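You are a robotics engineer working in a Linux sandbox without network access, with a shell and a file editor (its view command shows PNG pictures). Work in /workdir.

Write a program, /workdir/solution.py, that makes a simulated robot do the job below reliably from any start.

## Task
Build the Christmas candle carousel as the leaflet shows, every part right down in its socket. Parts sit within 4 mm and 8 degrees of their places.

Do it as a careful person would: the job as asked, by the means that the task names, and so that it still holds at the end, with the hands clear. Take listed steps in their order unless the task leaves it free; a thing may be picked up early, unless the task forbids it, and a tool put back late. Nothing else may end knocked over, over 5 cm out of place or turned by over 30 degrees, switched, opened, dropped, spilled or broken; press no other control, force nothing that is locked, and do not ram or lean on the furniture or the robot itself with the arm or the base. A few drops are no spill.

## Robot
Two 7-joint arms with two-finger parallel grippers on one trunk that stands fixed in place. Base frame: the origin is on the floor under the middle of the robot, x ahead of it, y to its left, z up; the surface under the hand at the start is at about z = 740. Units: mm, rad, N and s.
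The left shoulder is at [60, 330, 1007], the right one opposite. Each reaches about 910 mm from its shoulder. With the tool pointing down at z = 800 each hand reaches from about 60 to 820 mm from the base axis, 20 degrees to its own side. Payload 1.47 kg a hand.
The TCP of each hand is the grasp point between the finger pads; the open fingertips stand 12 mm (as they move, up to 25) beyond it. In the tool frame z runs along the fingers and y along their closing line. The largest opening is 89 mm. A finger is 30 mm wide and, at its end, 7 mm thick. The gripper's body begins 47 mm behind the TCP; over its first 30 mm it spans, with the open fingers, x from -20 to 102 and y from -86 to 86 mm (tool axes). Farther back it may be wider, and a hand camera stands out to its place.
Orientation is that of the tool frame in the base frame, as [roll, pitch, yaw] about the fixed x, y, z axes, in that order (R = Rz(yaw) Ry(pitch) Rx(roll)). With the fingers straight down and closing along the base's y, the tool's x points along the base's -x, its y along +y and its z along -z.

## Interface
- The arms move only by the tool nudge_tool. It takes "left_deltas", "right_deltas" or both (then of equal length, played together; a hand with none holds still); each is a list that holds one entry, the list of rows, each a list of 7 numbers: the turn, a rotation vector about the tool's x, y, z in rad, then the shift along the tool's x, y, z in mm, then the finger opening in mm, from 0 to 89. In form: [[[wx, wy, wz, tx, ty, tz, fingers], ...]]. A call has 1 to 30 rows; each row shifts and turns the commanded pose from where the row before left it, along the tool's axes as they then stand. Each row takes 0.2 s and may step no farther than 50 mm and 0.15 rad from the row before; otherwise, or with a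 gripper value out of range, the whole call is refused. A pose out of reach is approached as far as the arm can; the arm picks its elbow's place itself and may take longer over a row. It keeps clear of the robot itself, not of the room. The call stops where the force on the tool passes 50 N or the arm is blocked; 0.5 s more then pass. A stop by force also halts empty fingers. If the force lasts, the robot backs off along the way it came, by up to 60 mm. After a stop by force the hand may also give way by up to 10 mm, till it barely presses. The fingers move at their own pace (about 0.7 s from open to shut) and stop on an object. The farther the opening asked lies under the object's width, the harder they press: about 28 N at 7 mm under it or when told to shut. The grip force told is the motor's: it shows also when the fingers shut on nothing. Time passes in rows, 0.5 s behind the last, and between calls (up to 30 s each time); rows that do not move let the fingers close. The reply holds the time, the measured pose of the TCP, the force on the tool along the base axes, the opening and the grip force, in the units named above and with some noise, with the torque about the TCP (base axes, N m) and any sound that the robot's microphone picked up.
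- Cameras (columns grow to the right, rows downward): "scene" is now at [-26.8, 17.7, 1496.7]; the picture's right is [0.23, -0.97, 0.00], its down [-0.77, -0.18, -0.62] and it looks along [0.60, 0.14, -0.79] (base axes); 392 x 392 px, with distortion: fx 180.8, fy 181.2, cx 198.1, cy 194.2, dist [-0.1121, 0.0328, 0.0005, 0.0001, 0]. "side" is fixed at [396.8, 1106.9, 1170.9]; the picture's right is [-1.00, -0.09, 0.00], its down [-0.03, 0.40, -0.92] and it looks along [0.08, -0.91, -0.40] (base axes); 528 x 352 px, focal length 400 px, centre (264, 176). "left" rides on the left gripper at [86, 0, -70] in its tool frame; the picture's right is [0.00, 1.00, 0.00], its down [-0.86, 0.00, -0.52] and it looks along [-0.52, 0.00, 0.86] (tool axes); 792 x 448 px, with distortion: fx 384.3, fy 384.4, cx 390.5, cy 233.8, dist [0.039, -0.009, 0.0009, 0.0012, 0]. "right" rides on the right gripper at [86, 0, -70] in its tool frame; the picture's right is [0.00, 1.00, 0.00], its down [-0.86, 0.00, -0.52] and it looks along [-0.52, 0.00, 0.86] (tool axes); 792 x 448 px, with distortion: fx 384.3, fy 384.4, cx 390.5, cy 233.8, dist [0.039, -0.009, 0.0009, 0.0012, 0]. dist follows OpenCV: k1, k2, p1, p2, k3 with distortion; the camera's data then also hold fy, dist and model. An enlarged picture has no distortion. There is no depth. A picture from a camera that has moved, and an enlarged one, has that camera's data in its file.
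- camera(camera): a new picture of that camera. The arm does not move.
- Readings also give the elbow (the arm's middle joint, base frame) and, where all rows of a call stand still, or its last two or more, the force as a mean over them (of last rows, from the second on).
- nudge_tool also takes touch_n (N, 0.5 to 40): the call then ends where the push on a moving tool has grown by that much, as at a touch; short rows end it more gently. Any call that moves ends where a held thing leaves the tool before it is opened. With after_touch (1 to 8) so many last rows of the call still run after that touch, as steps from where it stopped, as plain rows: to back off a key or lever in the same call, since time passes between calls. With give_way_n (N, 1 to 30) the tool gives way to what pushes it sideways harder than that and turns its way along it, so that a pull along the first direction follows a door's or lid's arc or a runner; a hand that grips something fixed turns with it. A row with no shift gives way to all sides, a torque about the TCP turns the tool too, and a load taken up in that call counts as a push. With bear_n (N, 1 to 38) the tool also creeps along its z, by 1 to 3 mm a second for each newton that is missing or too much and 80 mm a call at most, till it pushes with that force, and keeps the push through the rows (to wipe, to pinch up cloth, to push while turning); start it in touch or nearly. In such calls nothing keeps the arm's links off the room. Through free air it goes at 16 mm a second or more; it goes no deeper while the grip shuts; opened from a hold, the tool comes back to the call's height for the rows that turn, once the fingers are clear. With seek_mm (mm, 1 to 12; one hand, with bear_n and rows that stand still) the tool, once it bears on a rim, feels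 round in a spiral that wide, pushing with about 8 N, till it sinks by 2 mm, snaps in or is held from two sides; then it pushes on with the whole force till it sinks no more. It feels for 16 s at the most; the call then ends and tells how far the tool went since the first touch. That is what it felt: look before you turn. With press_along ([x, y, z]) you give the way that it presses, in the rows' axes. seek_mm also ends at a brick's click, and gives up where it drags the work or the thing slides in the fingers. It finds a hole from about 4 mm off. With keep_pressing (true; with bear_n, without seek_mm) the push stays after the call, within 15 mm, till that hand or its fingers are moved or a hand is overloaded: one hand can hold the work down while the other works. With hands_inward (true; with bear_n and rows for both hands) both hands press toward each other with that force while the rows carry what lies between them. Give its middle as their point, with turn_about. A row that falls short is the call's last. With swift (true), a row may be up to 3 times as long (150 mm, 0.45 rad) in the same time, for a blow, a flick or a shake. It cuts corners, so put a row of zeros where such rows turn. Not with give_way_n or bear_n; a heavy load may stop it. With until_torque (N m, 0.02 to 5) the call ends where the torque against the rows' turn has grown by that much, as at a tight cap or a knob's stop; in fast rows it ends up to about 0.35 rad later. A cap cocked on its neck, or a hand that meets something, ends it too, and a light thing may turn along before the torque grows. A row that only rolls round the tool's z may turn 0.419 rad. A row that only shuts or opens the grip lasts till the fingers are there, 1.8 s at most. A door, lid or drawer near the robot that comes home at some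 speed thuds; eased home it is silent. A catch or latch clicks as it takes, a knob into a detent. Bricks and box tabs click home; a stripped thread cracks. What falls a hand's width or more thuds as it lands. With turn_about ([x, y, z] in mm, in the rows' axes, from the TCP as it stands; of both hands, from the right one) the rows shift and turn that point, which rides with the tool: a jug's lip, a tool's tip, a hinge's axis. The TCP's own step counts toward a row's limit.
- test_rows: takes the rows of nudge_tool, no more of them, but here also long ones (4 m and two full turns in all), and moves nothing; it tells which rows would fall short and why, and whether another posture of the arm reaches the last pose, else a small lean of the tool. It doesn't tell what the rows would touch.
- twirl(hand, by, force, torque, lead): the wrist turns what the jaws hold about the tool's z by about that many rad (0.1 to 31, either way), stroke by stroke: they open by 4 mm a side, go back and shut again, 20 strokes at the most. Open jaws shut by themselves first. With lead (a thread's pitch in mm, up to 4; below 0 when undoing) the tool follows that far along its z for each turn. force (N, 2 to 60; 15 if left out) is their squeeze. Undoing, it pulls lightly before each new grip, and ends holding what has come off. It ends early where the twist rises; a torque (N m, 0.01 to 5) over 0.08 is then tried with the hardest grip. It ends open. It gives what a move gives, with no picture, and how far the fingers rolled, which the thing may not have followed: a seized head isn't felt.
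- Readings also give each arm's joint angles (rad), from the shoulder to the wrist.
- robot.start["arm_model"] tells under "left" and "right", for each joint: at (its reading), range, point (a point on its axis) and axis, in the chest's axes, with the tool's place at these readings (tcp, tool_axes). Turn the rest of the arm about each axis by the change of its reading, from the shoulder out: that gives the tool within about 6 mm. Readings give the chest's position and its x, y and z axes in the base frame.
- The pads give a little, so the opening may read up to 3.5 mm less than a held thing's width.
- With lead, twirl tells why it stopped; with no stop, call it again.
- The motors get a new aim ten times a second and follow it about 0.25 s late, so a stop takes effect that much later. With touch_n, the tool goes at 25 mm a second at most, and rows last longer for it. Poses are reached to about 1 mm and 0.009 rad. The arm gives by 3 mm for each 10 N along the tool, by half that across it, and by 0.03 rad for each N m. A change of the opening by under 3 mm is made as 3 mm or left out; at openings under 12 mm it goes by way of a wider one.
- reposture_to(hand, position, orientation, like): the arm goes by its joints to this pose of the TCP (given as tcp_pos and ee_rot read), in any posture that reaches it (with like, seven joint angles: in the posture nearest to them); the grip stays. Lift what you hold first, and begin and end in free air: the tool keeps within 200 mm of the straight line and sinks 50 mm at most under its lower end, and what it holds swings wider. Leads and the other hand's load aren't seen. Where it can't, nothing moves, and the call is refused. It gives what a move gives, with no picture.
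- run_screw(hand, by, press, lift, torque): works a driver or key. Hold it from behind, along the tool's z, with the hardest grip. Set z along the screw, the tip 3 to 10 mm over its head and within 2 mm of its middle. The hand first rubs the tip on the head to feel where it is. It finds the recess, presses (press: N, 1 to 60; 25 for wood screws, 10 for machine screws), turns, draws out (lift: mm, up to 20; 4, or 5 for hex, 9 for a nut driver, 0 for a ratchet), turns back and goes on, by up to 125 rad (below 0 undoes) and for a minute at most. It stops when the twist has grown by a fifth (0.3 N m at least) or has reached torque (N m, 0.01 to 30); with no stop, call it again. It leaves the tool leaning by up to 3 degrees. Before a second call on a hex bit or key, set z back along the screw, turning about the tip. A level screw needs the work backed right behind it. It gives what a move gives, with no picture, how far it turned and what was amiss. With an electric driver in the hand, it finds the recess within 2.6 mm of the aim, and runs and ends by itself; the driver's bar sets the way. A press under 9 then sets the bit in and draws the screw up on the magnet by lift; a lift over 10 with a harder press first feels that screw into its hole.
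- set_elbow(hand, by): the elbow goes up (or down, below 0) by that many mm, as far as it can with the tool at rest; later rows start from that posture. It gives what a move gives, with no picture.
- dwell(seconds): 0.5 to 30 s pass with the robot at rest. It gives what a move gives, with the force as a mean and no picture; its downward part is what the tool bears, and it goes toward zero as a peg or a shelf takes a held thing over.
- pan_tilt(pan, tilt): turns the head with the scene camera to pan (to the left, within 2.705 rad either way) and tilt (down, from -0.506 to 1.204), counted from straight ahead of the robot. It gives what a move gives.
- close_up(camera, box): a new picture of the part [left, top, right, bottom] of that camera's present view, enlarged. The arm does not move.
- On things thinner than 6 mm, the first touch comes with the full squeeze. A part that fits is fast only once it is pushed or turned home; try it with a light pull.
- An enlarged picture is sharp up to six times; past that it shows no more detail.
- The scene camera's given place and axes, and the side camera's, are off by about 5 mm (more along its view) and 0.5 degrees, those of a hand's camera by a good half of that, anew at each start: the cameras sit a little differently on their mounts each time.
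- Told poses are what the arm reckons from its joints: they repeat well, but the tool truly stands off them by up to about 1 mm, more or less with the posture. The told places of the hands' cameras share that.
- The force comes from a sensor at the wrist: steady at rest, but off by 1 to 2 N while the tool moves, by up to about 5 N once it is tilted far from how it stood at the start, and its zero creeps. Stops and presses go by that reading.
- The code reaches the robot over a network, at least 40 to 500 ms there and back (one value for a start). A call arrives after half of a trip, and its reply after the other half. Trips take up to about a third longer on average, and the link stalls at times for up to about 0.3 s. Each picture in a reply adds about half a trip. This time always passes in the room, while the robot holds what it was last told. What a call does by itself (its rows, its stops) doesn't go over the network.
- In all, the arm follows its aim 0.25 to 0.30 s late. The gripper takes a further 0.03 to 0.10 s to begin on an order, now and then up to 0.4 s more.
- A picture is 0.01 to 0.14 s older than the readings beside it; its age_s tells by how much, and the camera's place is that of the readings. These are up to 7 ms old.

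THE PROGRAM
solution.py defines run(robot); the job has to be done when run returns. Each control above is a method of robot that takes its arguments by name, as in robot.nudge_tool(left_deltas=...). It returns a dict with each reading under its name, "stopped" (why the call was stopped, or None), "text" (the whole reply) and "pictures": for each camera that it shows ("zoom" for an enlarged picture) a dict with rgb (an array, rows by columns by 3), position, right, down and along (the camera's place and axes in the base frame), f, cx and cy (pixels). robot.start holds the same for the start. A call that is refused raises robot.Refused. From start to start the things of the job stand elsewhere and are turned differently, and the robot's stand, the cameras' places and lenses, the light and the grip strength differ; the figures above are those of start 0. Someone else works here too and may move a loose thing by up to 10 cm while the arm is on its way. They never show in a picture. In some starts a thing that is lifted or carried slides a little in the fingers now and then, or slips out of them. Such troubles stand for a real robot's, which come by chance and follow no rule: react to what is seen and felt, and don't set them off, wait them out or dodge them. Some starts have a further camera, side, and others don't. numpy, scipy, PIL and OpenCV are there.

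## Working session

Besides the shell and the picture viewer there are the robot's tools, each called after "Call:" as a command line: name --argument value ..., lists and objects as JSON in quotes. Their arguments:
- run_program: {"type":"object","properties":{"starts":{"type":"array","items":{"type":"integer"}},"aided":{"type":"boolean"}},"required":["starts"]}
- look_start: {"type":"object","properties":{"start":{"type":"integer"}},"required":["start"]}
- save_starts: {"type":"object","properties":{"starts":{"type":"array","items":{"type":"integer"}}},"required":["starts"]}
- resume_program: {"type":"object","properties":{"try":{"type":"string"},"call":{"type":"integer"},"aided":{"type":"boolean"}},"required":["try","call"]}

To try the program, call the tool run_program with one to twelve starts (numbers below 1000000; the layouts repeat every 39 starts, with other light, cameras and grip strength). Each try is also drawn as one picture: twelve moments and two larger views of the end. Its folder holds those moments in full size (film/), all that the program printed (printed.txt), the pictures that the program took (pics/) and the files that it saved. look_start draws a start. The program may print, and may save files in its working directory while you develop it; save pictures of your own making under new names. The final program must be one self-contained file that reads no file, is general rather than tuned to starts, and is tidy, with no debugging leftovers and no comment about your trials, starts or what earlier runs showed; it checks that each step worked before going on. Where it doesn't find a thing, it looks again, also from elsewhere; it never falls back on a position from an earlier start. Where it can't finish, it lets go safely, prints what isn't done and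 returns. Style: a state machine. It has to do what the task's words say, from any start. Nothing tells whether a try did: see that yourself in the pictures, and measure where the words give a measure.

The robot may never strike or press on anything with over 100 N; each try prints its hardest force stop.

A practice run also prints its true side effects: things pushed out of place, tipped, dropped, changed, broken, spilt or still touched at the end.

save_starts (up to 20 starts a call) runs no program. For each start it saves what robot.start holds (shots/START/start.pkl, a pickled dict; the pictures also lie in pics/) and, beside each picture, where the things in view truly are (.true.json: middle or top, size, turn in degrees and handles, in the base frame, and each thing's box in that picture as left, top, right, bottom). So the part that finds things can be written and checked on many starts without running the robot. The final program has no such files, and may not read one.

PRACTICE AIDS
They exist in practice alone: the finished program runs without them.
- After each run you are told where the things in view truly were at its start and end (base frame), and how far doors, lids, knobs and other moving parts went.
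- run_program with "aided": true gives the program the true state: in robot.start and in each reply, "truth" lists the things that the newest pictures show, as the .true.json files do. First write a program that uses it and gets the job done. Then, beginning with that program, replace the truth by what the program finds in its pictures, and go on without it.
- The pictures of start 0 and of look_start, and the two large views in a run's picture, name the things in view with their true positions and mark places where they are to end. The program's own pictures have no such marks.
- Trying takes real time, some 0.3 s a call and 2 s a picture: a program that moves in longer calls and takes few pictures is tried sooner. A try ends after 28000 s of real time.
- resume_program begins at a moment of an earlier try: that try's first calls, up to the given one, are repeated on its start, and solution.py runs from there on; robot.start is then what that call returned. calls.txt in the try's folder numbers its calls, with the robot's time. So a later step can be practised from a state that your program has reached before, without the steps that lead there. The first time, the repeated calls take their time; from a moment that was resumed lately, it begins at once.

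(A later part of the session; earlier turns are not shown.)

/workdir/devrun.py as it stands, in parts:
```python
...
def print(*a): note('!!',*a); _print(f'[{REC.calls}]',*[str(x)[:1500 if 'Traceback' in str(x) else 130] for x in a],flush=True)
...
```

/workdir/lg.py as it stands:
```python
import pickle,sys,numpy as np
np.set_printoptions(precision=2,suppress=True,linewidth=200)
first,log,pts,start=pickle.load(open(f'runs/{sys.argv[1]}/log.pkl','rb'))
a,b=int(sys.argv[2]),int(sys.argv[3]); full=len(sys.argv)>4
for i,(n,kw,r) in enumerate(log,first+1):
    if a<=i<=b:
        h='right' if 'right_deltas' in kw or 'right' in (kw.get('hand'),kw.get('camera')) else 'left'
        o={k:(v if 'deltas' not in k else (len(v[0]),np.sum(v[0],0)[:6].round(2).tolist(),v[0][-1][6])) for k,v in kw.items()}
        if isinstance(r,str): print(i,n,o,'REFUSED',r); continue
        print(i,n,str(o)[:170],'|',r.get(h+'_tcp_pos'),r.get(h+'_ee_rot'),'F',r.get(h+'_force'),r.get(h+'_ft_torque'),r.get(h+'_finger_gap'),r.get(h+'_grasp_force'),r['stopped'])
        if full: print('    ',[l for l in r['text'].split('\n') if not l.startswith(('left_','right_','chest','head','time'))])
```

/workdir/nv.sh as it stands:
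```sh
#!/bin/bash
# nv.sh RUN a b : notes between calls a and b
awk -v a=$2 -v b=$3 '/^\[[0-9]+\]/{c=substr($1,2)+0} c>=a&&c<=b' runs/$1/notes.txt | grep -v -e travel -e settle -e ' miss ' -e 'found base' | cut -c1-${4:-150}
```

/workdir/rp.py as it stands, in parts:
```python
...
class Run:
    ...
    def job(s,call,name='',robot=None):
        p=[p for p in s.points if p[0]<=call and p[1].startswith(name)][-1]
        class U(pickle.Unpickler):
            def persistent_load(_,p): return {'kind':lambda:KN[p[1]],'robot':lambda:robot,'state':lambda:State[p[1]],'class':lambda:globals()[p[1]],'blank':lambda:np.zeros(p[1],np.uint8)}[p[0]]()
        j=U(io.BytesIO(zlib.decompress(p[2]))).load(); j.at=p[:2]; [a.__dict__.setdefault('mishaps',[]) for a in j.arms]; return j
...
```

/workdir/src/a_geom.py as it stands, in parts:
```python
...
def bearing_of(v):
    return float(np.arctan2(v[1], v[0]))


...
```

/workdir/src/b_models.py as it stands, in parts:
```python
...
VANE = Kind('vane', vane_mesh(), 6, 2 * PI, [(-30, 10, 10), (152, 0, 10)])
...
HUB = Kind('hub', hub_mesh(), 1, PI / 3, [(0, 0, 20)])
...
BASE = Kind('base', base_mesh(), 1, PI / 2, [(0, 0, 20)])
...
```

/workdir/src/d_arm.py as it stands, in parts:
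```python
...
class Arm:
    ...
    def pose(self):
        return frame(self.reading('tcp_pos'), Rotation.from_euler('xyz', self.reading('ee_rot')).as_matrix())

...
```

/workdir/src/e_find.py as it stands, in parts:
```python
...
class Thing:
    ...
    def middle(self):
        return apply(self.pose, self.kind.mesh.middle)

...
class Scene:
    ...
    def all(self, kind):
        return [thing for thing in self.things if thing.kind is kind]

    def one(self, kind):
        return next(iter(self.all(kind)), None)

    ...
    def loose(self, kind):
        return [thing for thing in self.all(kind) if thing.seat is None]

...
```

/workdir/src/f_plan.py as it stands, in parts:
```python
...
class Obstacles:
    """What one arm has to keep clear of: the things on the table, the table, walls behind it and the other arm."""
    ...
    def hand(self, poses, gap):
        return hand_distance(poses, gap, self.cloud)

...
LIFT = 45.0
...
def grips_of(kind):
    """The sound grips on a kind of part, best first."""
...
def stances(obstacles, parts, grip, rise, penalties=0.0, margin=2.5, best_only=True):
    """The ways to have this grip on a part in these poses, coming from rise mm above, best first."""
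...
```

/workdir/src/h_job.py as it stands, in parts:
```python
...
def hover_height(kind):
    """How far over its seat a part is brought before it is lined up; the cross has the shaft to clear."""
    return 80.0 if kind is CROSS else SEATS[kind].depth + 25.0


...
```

View /workdir/tmp/m.png

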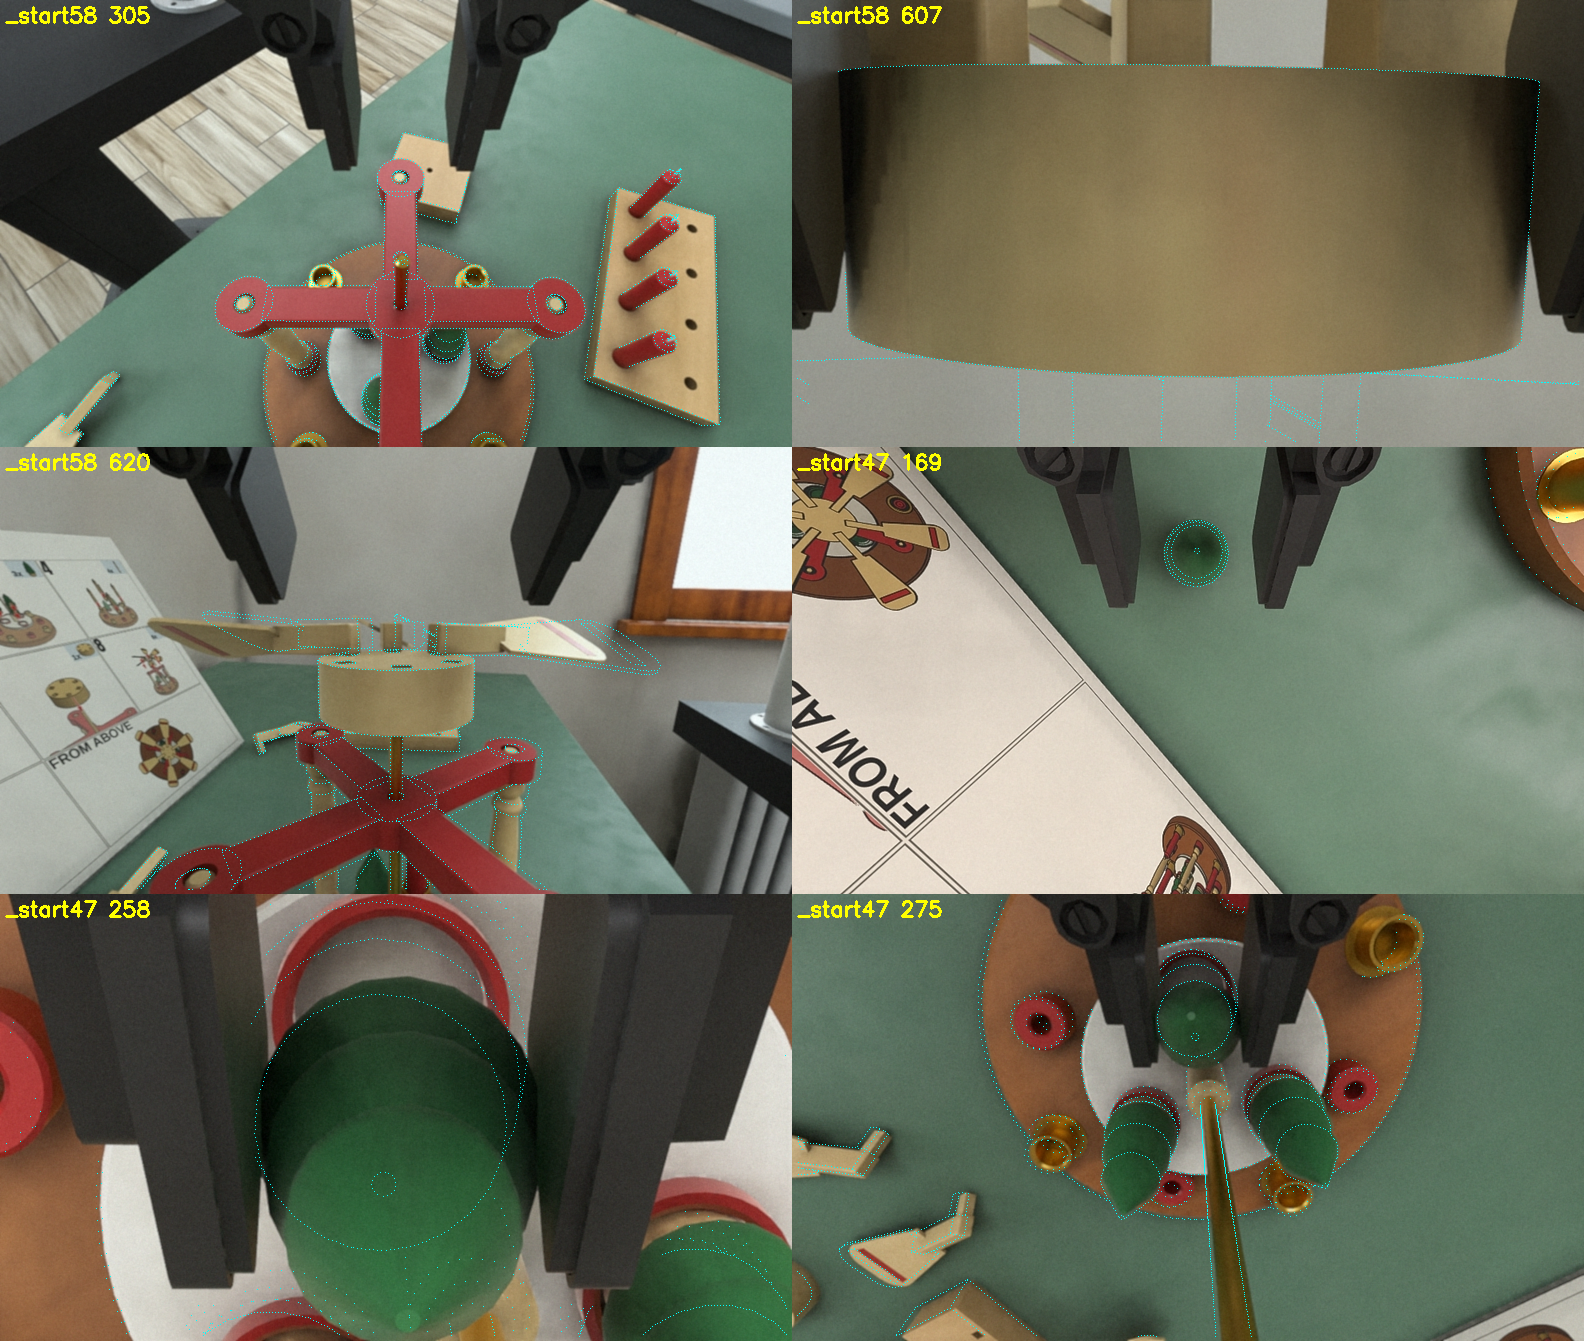

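```bash
cd /workdir && cat > t32.py <<'E'
from rp import *
for r,c in ((48,578),(59,802),(74,856),(56,738),(41,658)):
    R=Run(f'025_start{r}'); j=R.job(c,'CHOOSE'); sc=j.scene; hub=sc.one(HUB)
    goals,ks=j.goals(VANE)
    print('==',r,'hub',hub.middle.round(),'tilt',np.degrees(np.arccos(hub.pose[2,2])).round(1),'free',ks,[round(np.degrees(bearing_of(g[:3,0]))) for g in goals],'loose',[(t.middle.round().tolist(),round(float(t.pose[2,2]),2)) for t in sc.loose(VANE)])
    th=sc.loose(VANE)[0] if sc.loose(VANE) else None
    for arm in j.arms:
        ob=Obstacles(sc,arm,th); out=[]
        for g in grips_of(VANE):
            tools=np.array(goals)@g.pose; h=ob.hand(tools,g.opening).max()
            st=stances(ob,goals,g,hover_height(VANE))
            pk=stances(ob,[th.pose],g,LIFT) if th else []
            if h>1.8: out.append(f'{"P" if g.pose[0,0]<0 else "O"}{round(np.degrees(np.arctan2(g.pose[2,0],-g.pose[2,2])))}:{h:.1f}{"+" if st else ""}{"p" if pk else ""}')
        print(arm.side,*out)
print([( "P" if g.pose[0,0]<0 else "O",round(np.degrees(np.arctan2(g.pose[2,0],-g.pose[2,2]))),g.pose[:3,3].round(1).tolist(),round(float(g.cost),1)) for g in grips_of(VANE)][:24],len(grips_of(VANE)))
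E
python t32.py; python lg.py 025_start63 584 591
```

```text
== 48 hub [480. 195. 940.] tilt 4.0 free (1,) [121] loose [([634.0, -247.0, 750.0], -0.87)]
left P0:3.2+ P-10:2.2 P0:3.3+ P-10:2.2 P30:3.3+ P0:3.3+ O0:3.2+ O10:2.2 O0:3.3+ O10:2.2 O-30:3.3+ O0:3.3+
right P0:3.2 P-10:2.2 P0:3.3 P-10:2.2 P30:3.3 P0:3.3 O0:3.2 O10:2.2 O0:3.3 O10:2.2 O-30:3.3 O0:3.3
== 59 hub [628. 236. 941.] tilt 4.8 free (5,) [9] loose [([523.0, 34.0, 749.0], -0.89)]
left P0:3.2+ P-10:2.3 P0:3.3+ P-10:2.4 P20:2.1 P30:4.4 P0:3.3+ O0:3.2+ O10:2.3 O0:3.3+ O10:2.4 O-20:2.1 O-30:4.4 O0:3.3+
right P0:3.2 P-10:2.3 P0:3.3 P-10:2.4 P20:2.1 P30:4.4 P0:3.3 O0:3.2 O10:2.3 O0:3.3 O10:2.4 O-20:2.1 O-30:4.4 O0:3.3
== 74 hub [592. 113. 941.] tilt 5.2 free (5,) [-67] loose [([494.0, 23.0, 747.0], -0.89)]
left P0:2.9+ P0:2.9+ P30:2.8 P0:2.9+ O0:2.9+ O0:2.9+ O-30:2.8 O0:2.9+
right P0:2.9 P0:2.9 P30:2.8+ P0:2.9 O0:2.9 O0:2.9 O-30:2.8+ O0:2.9
== 56 hub [611. 155. 941.] tilt 5.0 free (5,) [12] loose []
left P0:2.8+ P-10:1.9 P0:2.8+ P-10:1.9 P30:3.1 P0:2.8+ O0:2.8+ O10:1.9 O0:2.8+ O10:1.9 O-30:3.1 O0:2.8+
right P0:2.8 P-10:1.9 P0:2.8 P-10:1.9 P30:3.1 P0:2.8 O0:2.8 O10:1.9 O0:2.8 O10:1.9 O-30:3.1 O0:2.8
== 41 hub [509.  12. 940.] tilt 5.4 free (0, 2) [40, 160] loose [([452.0, -317.0, 746.0], 0.84), ([378.0, 9.0, 750.0], -0.86)]
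left P0:3.2+ P-10:2.0 P0:3.2+ P-10:2.0 P30:3.1+ P0:3.2+ O0:3.2+ O10:2.0 O0:3.2+ O10:2.0 O-30:3.1+ O0:3.2+
right P0:3.2+ P-10:2.0 P0:3.2+ P-10:2.0 P30:3.1+ P0:3.2+ O0:3.2+ O10:2.0 O0:3.2+ O10:2.0 O-30:3.1+ O0:3.2+
[('P', 0, [11.0, 0.0, 17.2], 0.5), ('P', 0, [11.0, 0.0, 12.2], 0.5), ('P', 0, [11.0, 0.0, 21.2], 0.5), ('P', -10, [9.9, 0.0, 12.1], 0.6), ('P', -10, [9.1, 0.0, 17.0], 0.6), ('P', -10, [8.4, 0.0, 21.0], 0.6), ('P', 0, [11.0, 0.0, 24.2], 0.6), ('P', -10, [7.8, 0.0, 23.9], 0.7), ('P', 0, [11.0, 0.0, 26.2], 0.7), ('P', -10, [7.5, 0.0, 25.9], 0.7), ('P', -10, [7.2, 0.0, 27.4], 0.8), ('P', 0, [11.0, 0.0, 27.7], 0.8), ('P', -20, [4.8, 0.0, 23.1], 0.8), ('P', 0, [6.0, 0.0, 12.2], 0.9), ('P', 0, [6.0, 0.0, 17.2], 0.9), ('P', 0, [6.0, 0.0, 21.2], 0.9), ('P', -20, [4.1, 0.0, 25.0], 0.9), ('P', -10, [7.0, 0.0, 28.8], 0.9), ('P', 10, [7.1, -0.0, 12.1], 0.9), ('P', -10, [4.9, 0.0, 12.1], 0.9), ('P', -10, [4.1, 0.0, 17.0], 0.9), ('P', 10, [7.9, -0.0, 17.0], 0.9), ('P', 10, [8.6, -0.0, 21.0], 0.9), ('P', -10, [3.4, 0.0, 21.0], 0.9)] 231
584 nudge_tool {'right_deltas': (4, [0.0, 0.0, 0.0, 0.0, 0.0, 0.0], 15.900000000000006)} | [749.0, -266.1, 774.6] [-2.622, -0.171, -1.74] F [-0.3, 0.4, -0.4] [-0.03, -0.07, -0.02] 16.1 0.0 None
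585 nudge_tool {'right_deltas': (3, [0.0, 0.0, 0.0, 0.0, 0.0, 0.0], 0.0)} | [749.0, -266.1, 774.6] [-2.622, -0.171, -1.74] F [-0.5, 0.6, -0.3] [-0.05, -0.08, -0.03] 7.9 20.9 None
586 nudge_tool {'right_deltas': (6, [0.0, 0.0, 0.0, 8.71, 0.01, -44.15], 0.0)} | [727.0, -264.9, 813.9] [-2.622, -0.171, -1.74] F [0.0, 0.7, -1.0] [-0.08, -0.07, -0.06] 7.9 21.3 None
587 close_up {'camera': 'right', 'box': [183, 224, 579, 448]} | None None F None None None None None
588 reposture_to {'hand': 'right', 'position': [727.3944096357054, -264.3145436337452, 858.7147024135634], 'like': [0.23849430531501595, 0.5553446255963843, -0.11440497095408797, 1.766696 | [727.4, -264.4, 858.3] [-2.623, -0.171, -1.74] F [-0.1, 0.7, -0.5] [-0.05, -0.04, -0.06] 7.9 20.8 None
589 reposture_to {'hand': 'right', 'position': [620.3090386991399, -95.130360532076, 982.3669877084925], 'like': [0.5237292611492, 0.32191268041890914, -0.05657186289890396, 1.64679123789 | [620.0, -94.7, 982.7] [-3.119, -0.3, -0.539] F [0.2, 0.4, -0.6] [-0.03, 0.01, -0.03] 7.9 20.8 None
590 reposture_to {'hand': 'right', 'position': [381.42805589116796, 34.963258562103704, 1106.3175899595853], 'like': [0.8089642169833842, 0.08848073524143397, 0.001261245156280051, 1.5268 | [589.2, -73.2, 995.8] [-3.119, -0.234, -0.325] F [0.2, -1.9, -1.9] [0.18, -0.03, 0.04] 0.0 15.9 stopped (right hand): the held thing left the tool; the commanded pose is now the measured one
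591 nudge_tool {'right_deltas': (2, [0.0, 0.0, 0.0, 0.0, 0.0, 0.0], 15.900000000000006)} | [588.3, -67.6, 1001.7] [-3.11, -0.243, -0.323] F [0.1, 0.6, -0.3] [-0.06, 0.0, -0.03] 16.1 0.1 None
```

```bash
cd /workdir && ./nv.sh 025_start70 222 275 | grep -v scene | head -20; ./nv.sh 025_start70 585 640 | grep -v scene | head -30; for r in 76 45 70; do python - <<E
from rp import *
R=Run('025_start$r'); j=R.job(10000); h=j.scene.one(HUB); b=j.scene.one(BASE)
print('hub tilt',np.degrees(np.arccos(h.pose[2,2])).round(1),[round(float(t.middle[2]),1) for t in j.scene.all(VANE)])
E
done; grep -h 'plan tree' runs/025*/notes.txt | sed 's/.*\] //; s/cost.*//' | sort | uniq -c | tr '\n' ';'
```

```text
[223] CHOOSE t=386 real=713
[223] PICK t=386 real=716
   plan cross at [317, 324, 745] left  lean -10 cost 1.8
   found cross at [317, 324, 745] [-0.49  0.74 -0.39] [ 0.  -0.1  0.1] z 738.27 0.79 0.99 727
   down [0.58 0.04 8.78] [-0.2 -0.6  0.5] stopped in row 8 
!! PICK: the fingers met something over the cross at [317, 325, 744]
[232] RECOVER t=403 real=729
[234] SURVEY t=407 real=732
   review cross at [317, 325, 744] [-1.8 -0.1  0.1] 0.24 0.16
   review stand at [340, 175, 752] [1.1 0.2 0.3] 0.44 0.87
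   review tree at [441, -65, 817] [ 0.1 -0.1 -0.7] 0.68 0.79
[260] CHOOSE t=448 real=829
[260] PICK t=448 real=833
   plan cross at [383, 289, 744] left  lean 0 cost 1.7
   found cross at [383, 289, 744] [-0.71 -0.26 -0.11] [-0.   0.1  0. ] z 738.28 0.79 0.98 702
   down [-0.23  0.19 -0.93] [-0.2  0.   0.7] None
   grip 16.0 16.0 18.7 [-0.1 -0.2  0.6]
   lifted 16.0 [-0.1 -0.2  0.4] 0.3
   slid? 0.69 0.62 0.69 0.62 [0. 0. 0.]
   hold [-0.12  0.04  0.27] [-0.1 -0.2 -0.1] 0.69 0.62 0.89 451
[591] CARRY t=997 real=1599
[595] INSERT t=1005 real=1609
   hold [-0.01  0.06  0.02] [-0.4 -0.  -0. ] 0.94 0.92 0.9 538
   found hub at [466, -49, 939] [0. 0. 0.] [0. 0. 0.] z 929.35 0.0 0.0 0
!! INSERT: the hub at [466, -49, 939] is not where it was
[597] RECOVER t=1005 real=1611
[598] SURVEY t=1008 real=1614
   posture [-0.26 -0.01  0.26  0.01  0.01 -0.   -0.  ]
[625] CARRY t=1052 real=1798
[626] INSERT t=1084 real=1816
   hold [-0.1   0.09  0.02] [-0.9 -0.  -0. ] 0.94 0.92 0.9 540
   found hub at [466, -48, 940] [0. 0. 0.] [0. 0. 0.] z 929.74 0.0 0.0 0
!! INSERT: the hub at [466, -48, 940] is not where it was
[628] RECOVER t=1084 real=1819
[629] SURVEY t=1087 real=1821
hub tilt 1.2 [949.8, 949.8, 949.4, 949.1, 949.6, 950.7]
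hub tilt 2.8 [951.6, 949.9, 951.6, 950.5, 951.1, 951.9]
hub tilt 2.8 [945.7, 950.6, 951.3, 947.3, 947.4, 952.8]
     23 left  lean -20 ;      1 left  lean 60 ;     11 right  lean -20 ;      1 right  lean -45 ;      2 right  lean 45 ;
```

```bash
cd /workdir && ls && wc -l src/*
```

```text
build.py
dev.py
devrun.py
e1.py
e2.py
e3.py
e4.py
e5.py
e6.py
e7.py
e8.py
ed.py
explib.py
hv.py
lg.py
lv.py
mont.py
mv.py
nv.sh
off.py
ov.py
pics
pm.py
rot.py
rp.py
runs
shots
solution.py
src
st.py
start0
sv.py
t1.py
t10.py
t11.py
t12.py
t13.py
t14.py
t15.py
t16.py
t17.py
t18.py
t19.py
t2.py
t20.py
t21.py
t22.py
t23.py
t24.py
t25.py
t26.py
t27.py
t28.py
t29.py
t3.py
t30.py
t31.py
t32.py
t4.py
t5.py
t6.py
t7.py
t8.py
t9.py
tmp
topmap.py
x1.py
x2.py
x3.py
zv.py
  168 src/a_geom.py
  157 src/b_models.py
  248 src/c_fit.py
  219 src/d_arm.py
  403 src/e_find.py
  377 src/f_plan.py
  240 src/g_work.py
  284 src/h_job.py
 2096 total
```

```bash
cd /workdir && cat src/a_geom.py src/b_models.py
```

```text
import copy
import enum
import functools
import itertools

import cv2
import numpy as np
from scipy import ndimage, optimize
from scipy.spatial import cKDTree
from scipy.spatial.transform import Rotation

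PI = np.pi
X, Y, Z = np.eye(3)


# ---------------------------------------------------------------- rigid motions

def rot(vector):
    return Rotation.from_rotvec(vector).as_matrix()


def rotvec(R):
    return Rotation.from_matrix(R).as_rotvec()


def frame(p=(0, 0, 0), R=None):
    T = np.eye(4)
    T[:3, 3] = p
    if R is not None:
        T[:3, :3] = R
    return T


def flat(x, y, z, yaw=0.0):
    return frame((x, y, z), rot(Z * yaw))


def inv(T):
    return frame(-T[:3, :3].T @ T[:3, 3], T[:3, :3].T)


def apply(T, points):
    return np.asarray(points, float) @ T[:3, :3].T + T[:3, 3]


def shifted(T, by):
    return frame(T[:3, 3] + by, T[:3, :3])


def turned(T, vector, about):
    """T turned by a rotation vector about a point."""
    R = rot(vector)
    return frame(about + R @ (T[:3, 3] - about), R @ T[:3, :3])


def unit(v):
    return v / np.maximum(np.linalg.norm(v, axis=-1, keepdims=True), 1e-12)


def norm(v):
    return float(np.linalg.norm(v))


def heading(angle):
    return np.array([np.cos(angle), np.sin(angle), 0.0])


def bearing_of(v):
    return float(np.arctan2(v[1], v[0]))


def wrap(angle, period=2 * PI):
    return (angle + period / 2) % period - period / 2


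def angle_between(a, b):
    return float(np.arctan2(norm(np.cross(a, b)), np.dot(a, b)))


def swing(a, b):
    """The shortest rotation vector that takes direction a to b."""
    return unit(np.cross(a, b)) * angle_between(a, b)


# ---------------------------------------------------------------- meshes

class Mesh:
    """Triangles with a material each, and the edges that can show in a picture."""

    def __init__(self, *pieces):
        starts = np.cumsum([0] + [len(p[0]) for p in pieces])
        self.V = np.vstack([p[0] for p in pieces])
        self.pieces = [p[0] for p in pieces]
        self.F = np.vstack([p[1] + s for p, s in zip(pieces, starts)])
        self.material = np.concatenate([np.full(len(p[1]), p[2]) for p in pieces])
        a, b, c = (self.V[self.F[:, k]] for k in range(3))
        across = np.cross(b - a, c - a)
        self.area = np.linalg.norm(across, axis=1) / 2
        self.normal = unit(across)
        faces = {}
        for k, (i, j, m) in enumerate(self.F):
            if self.area[k] > 1e-6:
                for edge in ((i, j), (j, m), (m, i)):
                    faces.setdefault((min(edge), max(edge)), []).append(k)
        self.E = np.array(list(faces))
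        self.sides = np.array([(f[0], f[-1]) for f in faces.values()])
        bend = np.sum(self.normal[self.sides[:, 0]] * self.normal[self.sides[:, 1]], 1)
        self.crease = (bend < 0.8) | (self.sides[:, 0] == self.sides[:, 1])
        self.middle = (self.V.min(0) + self.V.max(0)) / 2
        self.radius = np.linalg.norm(self.V - self.middle, axis=1).max()
        self.samples = {}

    def surface(self, spacing):
        """Points spread over the surface, with the face that each lies on."""
        if spacing not in self.samples:
            random = np.random.default_rng(0)
            count = int(12 * self.area.sum() / spacing ** 2) + 1
            face = random.choice(len(self.F), count, p=self.area / self.area.sum())
            points = np.einsum('nk,nkd->nd', random.dirichlet([1, 1, 1], count), self.V[self.F[face]])
            _, keep = np.unique(np.round(points / spacing), axis=0, return_index=True)
            self.samples[spacing] = points[keep], face[keep]
        return self.samples[spacing]


def lathe(profile, material, at=(0, 0), n=32):
    """A solid of revolution; the profile (radius, z) runs outward along the bottom and then up."""
    a = np.arange(n) * 2 * PI / n
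    grow = 2 / (1 + np.cos(PI / n))
    V = np.vstack([np.c_[at[0] + grow * r * np.cos(a), at[1] + grow * r * np.sin(a), np.full(n, z)]
                   for r, z in profile])
    i, j = np.arange(n), (np.arange(n) + 1) % n
    F = []
    for k in range(len(profile) - 1):
        low, high = k * n, k * n + n
        if profile[k][0] == 0:
            F.append(np.c_[np.full(n, low), high + j, high + i])
        elif profile[k + 1][0] == 0:
            F.append(np.c_[low + i, low + j, np.full(n, high)])
        else:
            F += [np.c_[low + i, low + j, high + j], np.c_[low + i, high + j, high + i]]
    return V, np.vstack(F), material


def prism(outline, low, high, material, T=np.eye(4)):
    """An upright prism on a counter-clockwise outline that can be seen whole from its middle."""
    outline = np.asarray(outline, float)
    n = len(outline)
    ring = np.vstack([outline, outline.mean(0)])
    V = np.vstack([np.c_[ring, np.full(n + 1, low)], np.c_[ring, np.full(n + 1, high)]])
    i, j, m = np.arange(n), (np.arange(n) + 1) % n, np.full(n, n)
    up = n + 1
    F = np.vstack([np.c_[m, j, i], np.c_[i, j, j + up], np.c_[i, j + up, i + up], np.c_[m, i, j] + up])
    return apply(T, V), F, material


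def block(xs, ys, zs, material, T=np.eye(4)):
    return prism([(xs[0], ys[0]), (xs[1], ys[0]), (xs[1], ys[1]), (xs[0], ys[1])], *zs, material, T)


def patch(outline, z, material, T=np.eye(4)):
    """A mark on a face that looks up, such as a stripe or the mouth of a hole."""
    n = len(outline)
    V = np.c_[np.asarray(outline, float), np.full(n, z)]
    return apply(T, V), np.c_[np.zeros(n - 2, int), np.arange(1, n - 1), np.arange(2, n)], material


def ring_of(radius, count, phase=0.0):
    return [radius * heading(phase + 2 * PI * k / count)[:2] for k in range(count)]


# ---------------------------------------------------------------- the parts (mm, in their own axes)

TABLE, WOOD, RED, BROWN, BRASS, WHITE, FIR, DARK = range(8)

SOCKET_RADIUS, CUP_RADIUS, RING_RADIUS, HOLE_RADIUS = 69.0, 85.0, 31.0, 21.0
SHAFT_TOP = 185.0
BLADE = frame((0, 0, 5.75), rot(X * np.radians(28)))


def square(x, y, half):
    return [(x - half, y - half), (x + half, y - half), (x + half, y + half), (x - half, y + half)]


def base_mesh():
    socket = [(11, 20), (11, 32.7), (10, 33.7), (4.15, 33.7), (4.15, 21)]
    cup = [(13.5, 20), (13.5, 20.7), (9.9, 20.7), (9.9, 36), (8.25, 36), (7.6, 35), (7.6, 21)]
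    return Mesh(lathe([(0, 0), (100, 0), (100, 16.8), (97, 20), (0, 20)], BROWN, n=64),
                lathe([(8, 20), (8, 42), (4.2, 42), (2.6, 40), (2.6, 21)], BRASS, n=24),
                *[lathe(socket, RED, at, n=24) for at in ring_of(SOCKET_RADIUS, 4, PI / 4)],
                *[lathe(cup, BRASS, at, n=24) for at in ring_of(CUP_RADIUS, 4)])


def turntable_mesh():
    ring = [(14.05, 30), (14.05, 36.4), (12.4, 36.4), (12.0, 35.6), (12.0, 30)]
    return Mesh(lathe([(0, 0), (1.7, 0), (2.4, 0.8), (2.4, 24)], BRASS, n=12),
                lathe([(0, 24), (48, 24), (48, 29.2), (47.2, 30), (0, 30)], WHITE, n=48),
                lathe([(6.9, 30), (6.9, 58.5), (5, 60.7), (0, 60.7)], WOOD, n=24),
                lathe([(2.35, 60.7), (2.35, 184.2), (1.6, 185), (0, 185)], BRASS, n=16),
                *[lathe(ring, RED, at) for at in ring_of(RING_RADIUS, 3)])


def tree_mesh():
    crown = [(8.8, 10.3), (13.45, 13.2), (13.45, 17.1), (9.8, 25.5), (11.45, 26.3), (11.45, 30.3),
             (8, 39), (9, 41.3), (9, 43.7), (0.75, 59), (0, 59)]
    return Mesh(lathe([(0, 0), (11.1, 0), (11.1, 8.3), (8.8, 10.3)], WOOD, n=24), lathe(crown, FIR, n=24))


def post_mesh():
    half = [(0, 0), (2.8, 0), (4, 1.2), (4, 12), (8, 12), (8, 20), (5.5, 24.2), (7.85, 29), (5.9, 34.5),
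            (6.95, 50), (7.35, 67)]
    return Mesh(lathe(half + [(r, 134 - z) for r, z in half[-2::-1]], WOOD, n=20))


def cross_mesh():
    def boss(hole, radius, at=(0, 0)):
        return lathe([(hole, 12), (hole, 0), (radius, 0), (radius, 12), (hole, 12)], RED, at, n=24)

    arms = [block((11, 60), (-8, 8), (0.1, 11.9), RED, flat(0, 0, 0, PI / 4 + k * PI / 2)) for k in range(4)]
    return Mesh(boss(2.8, 15), *arms, *[boss(4.35, 12.5, at) for at in ring_of(SOCKET_RADIUS, 4, PI / 4)])


def candle_mesh():
    return Mesh(lathe([(0, 0), (6, 0), (6.9, 1), (6.9, 66.9), (4, 70), (0, 70)], RED, n=20),
                lathe([(0.6, 70), (0.6, 77), (0, 77)], WHITE, n=6))


def hub_mesh():
    holes = [patch(square(HOLE_RADIUS, 0, 3.12), 20.02, DARK, flat(0, 0, 0, k * PI / 3)) for k in range(6)]
    return Mesh(lathe([(0, 0), (28, 0), (28, 20), (0, 20)], WOOD, n=48), *holes)


def vane_mesh():
    half = [(30, 11.05), (84.4, 22), (91.4, 21.1), (96.7, 17.3), (99.45, 12.4), (100.15, 7.5)]
    return Mesh(block((-3.03, 3.03), (-3.03, 3.03), (-13.5, 0), WOOD),
                block((-3.65, 33.8), (-3.95, 3.95), (0, 11.65), WOOD),
                prism([(x, -y) for x, y in half] + half[::-1], -0.95, 0.95, WOOD, BLADE),
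                patch([(80.1, -17), (87.1, -18), (87.1, 18), (80.1, 17)], 0.98, RED, BLADE))


def post_rack_mesh():
    return Mesh(block((-90.3, 90.3), (-42.7, 42.7), (0, 18), WOOD))


def vane_rack_mesh():
    return Mesh(block((-90.4, 90.4), (-25.4, 25.4), (0, 22), WOOD))


def stand_mesh():
    return Mesh(block((-37.7, 37.7), (-37.7, 37.7), (0, 24), WOOD))


def leaflet_mesh():
    board = frame((0, 0, 1), rot(-Y * np.radians(60)))
    return Mesh(block((0, 193), (-210, 210), (0, 2), WHITE), block((0, 297), (-210, 210), (-3, 1), WHITE, board))


def fingertip(gap):
    """How far the fingertips stand beyond the TCP at this opening."""
    return float(np.sqrt(54.9 ** 2 - (gap / 2 - 9) ** 2)) - 29.9


def finger_boxes(gap):
    """One finger's pad, blade, backing, pivot and link, then the other's, as (x, y, z) spans in the tool frame."""
    tip, inner = fingertip(gap) - 0.4, gap / 2
    one = [((-14.3, 14.3), (inner, inner + 2), (tip - 37, tip - 1.2)),
           ((-15, 15), (inner + 2, inner + 7.1), (tip - 37, tip)),
           ((-10, 10), (inner + 7.1, inner + 13.3), (tip - 37, tip - 12.3)),
           ((-15, 15), (inner, inner + 22), (tip - 56, tip - 35)),
           ((-15, 15), (inner, 55 + 0.36 * gap), (-75, tip - 54))]
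    return one + [(xs, (-ys[1], -ys[0]), zs) for xs, ys, zs in one]


def finger_mesh(gap, grow=0.0, pieces=5):
    return Mesh(*[block(*np.add(spans, (-grow, grow)), DARK)
                  for k, spans in enumerate(finger_boxes(gap)) if k % 5 < pieces])


class Kind:
    """A kind of thing: its shape, how many there are, and the ways in which it may stand or lie.

    period is the turn about its own z that leaves it the same (0 if any does). Each rest is a
    rotation and the height at which the thing is best seen from above when it rests so.
    """

    def __init__(self, name, mesh, count, period, rests, slots=()):
        self.name, self.mesh, self.count, self.period, self.slots = name, mesh, count, period, slots
        self.rests = [(self.resting(Rotation.from_euler('xyz', (roll, pitch, 0), degrees=True).as_matrix()), height)
                      for roll, pitch, height in rests]

    def resting(self, R):
        return frame((0, 0, -np.min(self.mesh.V @ R[2])), R)


TREE = Kind('tree', tree_mesh(), 3, 0, [(0, 0, 20), (0, 99, 15)])
POST = Kind('post', post_mesh(), 4, 0, [(0, 90, 10)])
CANDLE = Kind('candle', candle_mesh(), 4, 0, [(0, 0, 20), (0, 90, 10)])
VANE = Kind('vane', vane_mesh(), 6, 2 * PI, [(-30, 10, 10), (152, 0, 10)])
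CROSS = Kind('cross', cross_mesh(), 1, PI / 2, [(0, 0, 10)])
HUB = Kind('hub', hub_mesh(), 1, PI / 3, [(0, 0, 20)])
TURNTABLE = Kind('turntable', turntable_mesh(), 1, 2 * PI / 3, [(0, 0, 30), (0, 26.6, 25), (0, 106.4, 40)])
BASE = Kind('base', base_mesh(), 1, PI / 2, [(0, 0, 20)])
POST_RACK = Kind('post rack', post_rack_mesh(), 1, PI, [(0, 0, 20)],
                 [(kind, frame((x, y, z))) for kind, z in ((POST, 7), (CANDLE, 5))
                  for x in (-69, -23, 23, 69) for y in (-24, 24)])
VANE_RACK = Kind('vane rack', vane_rack_mesh(), 1, PI, [(0, 0, 20)],
                 [(VANE, flat(x, 18 * side, 22.2, side * PI / 2)) for x in (-64, 0, 64) for side in (-1, 1)])
STAND = Kind('stand', stand_mesh(), 1, PI / 2, [(0, 0, 20)])
LEAFLET = Kind('leaflet', leaflet_mesh(), 1, 2 * PI, [(0, 0, 0)])


class Seats:
    """Where a kind of part goes: the kind that holds it, the poses in that one's axes, and how deep it goes in."""

    def __init__(self, holder, poses, depth):
        self.holder, self.poses, self.depth = holder, poses, depth


SEATS = {
    TURNTABLE: Seats(BASE, [frame((0, 0, 20))], 22),
    TREE: Seats(TURNTABLE, [frame((*at, 30)) for at in ring_of(RING_RADIUS, 3)], 6.4),
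    POST: Seats(BASE, [frame((*at, 21.7)) for at in ring_of(SOCKET_RADIUS, 4, PI / 4)], 12),
    CROSS: Seats(BASE, [frame((0, 0, 143.7))], 12),
    CANDLE: Seats(BASE, [frame((*at, 20)) for at in ring_of(CUP_RADIUS, 4)], 16),
    HUB: Seats(CROSS, [frame((0, 0, 47.3))], 14),
    VANE: Seats(HUB, [flat(0, 0, 0, k * PI / 3) @ frame((HOLE_RADIUS, 0, 20.1)) for k in range(6)], 13.5)}
```

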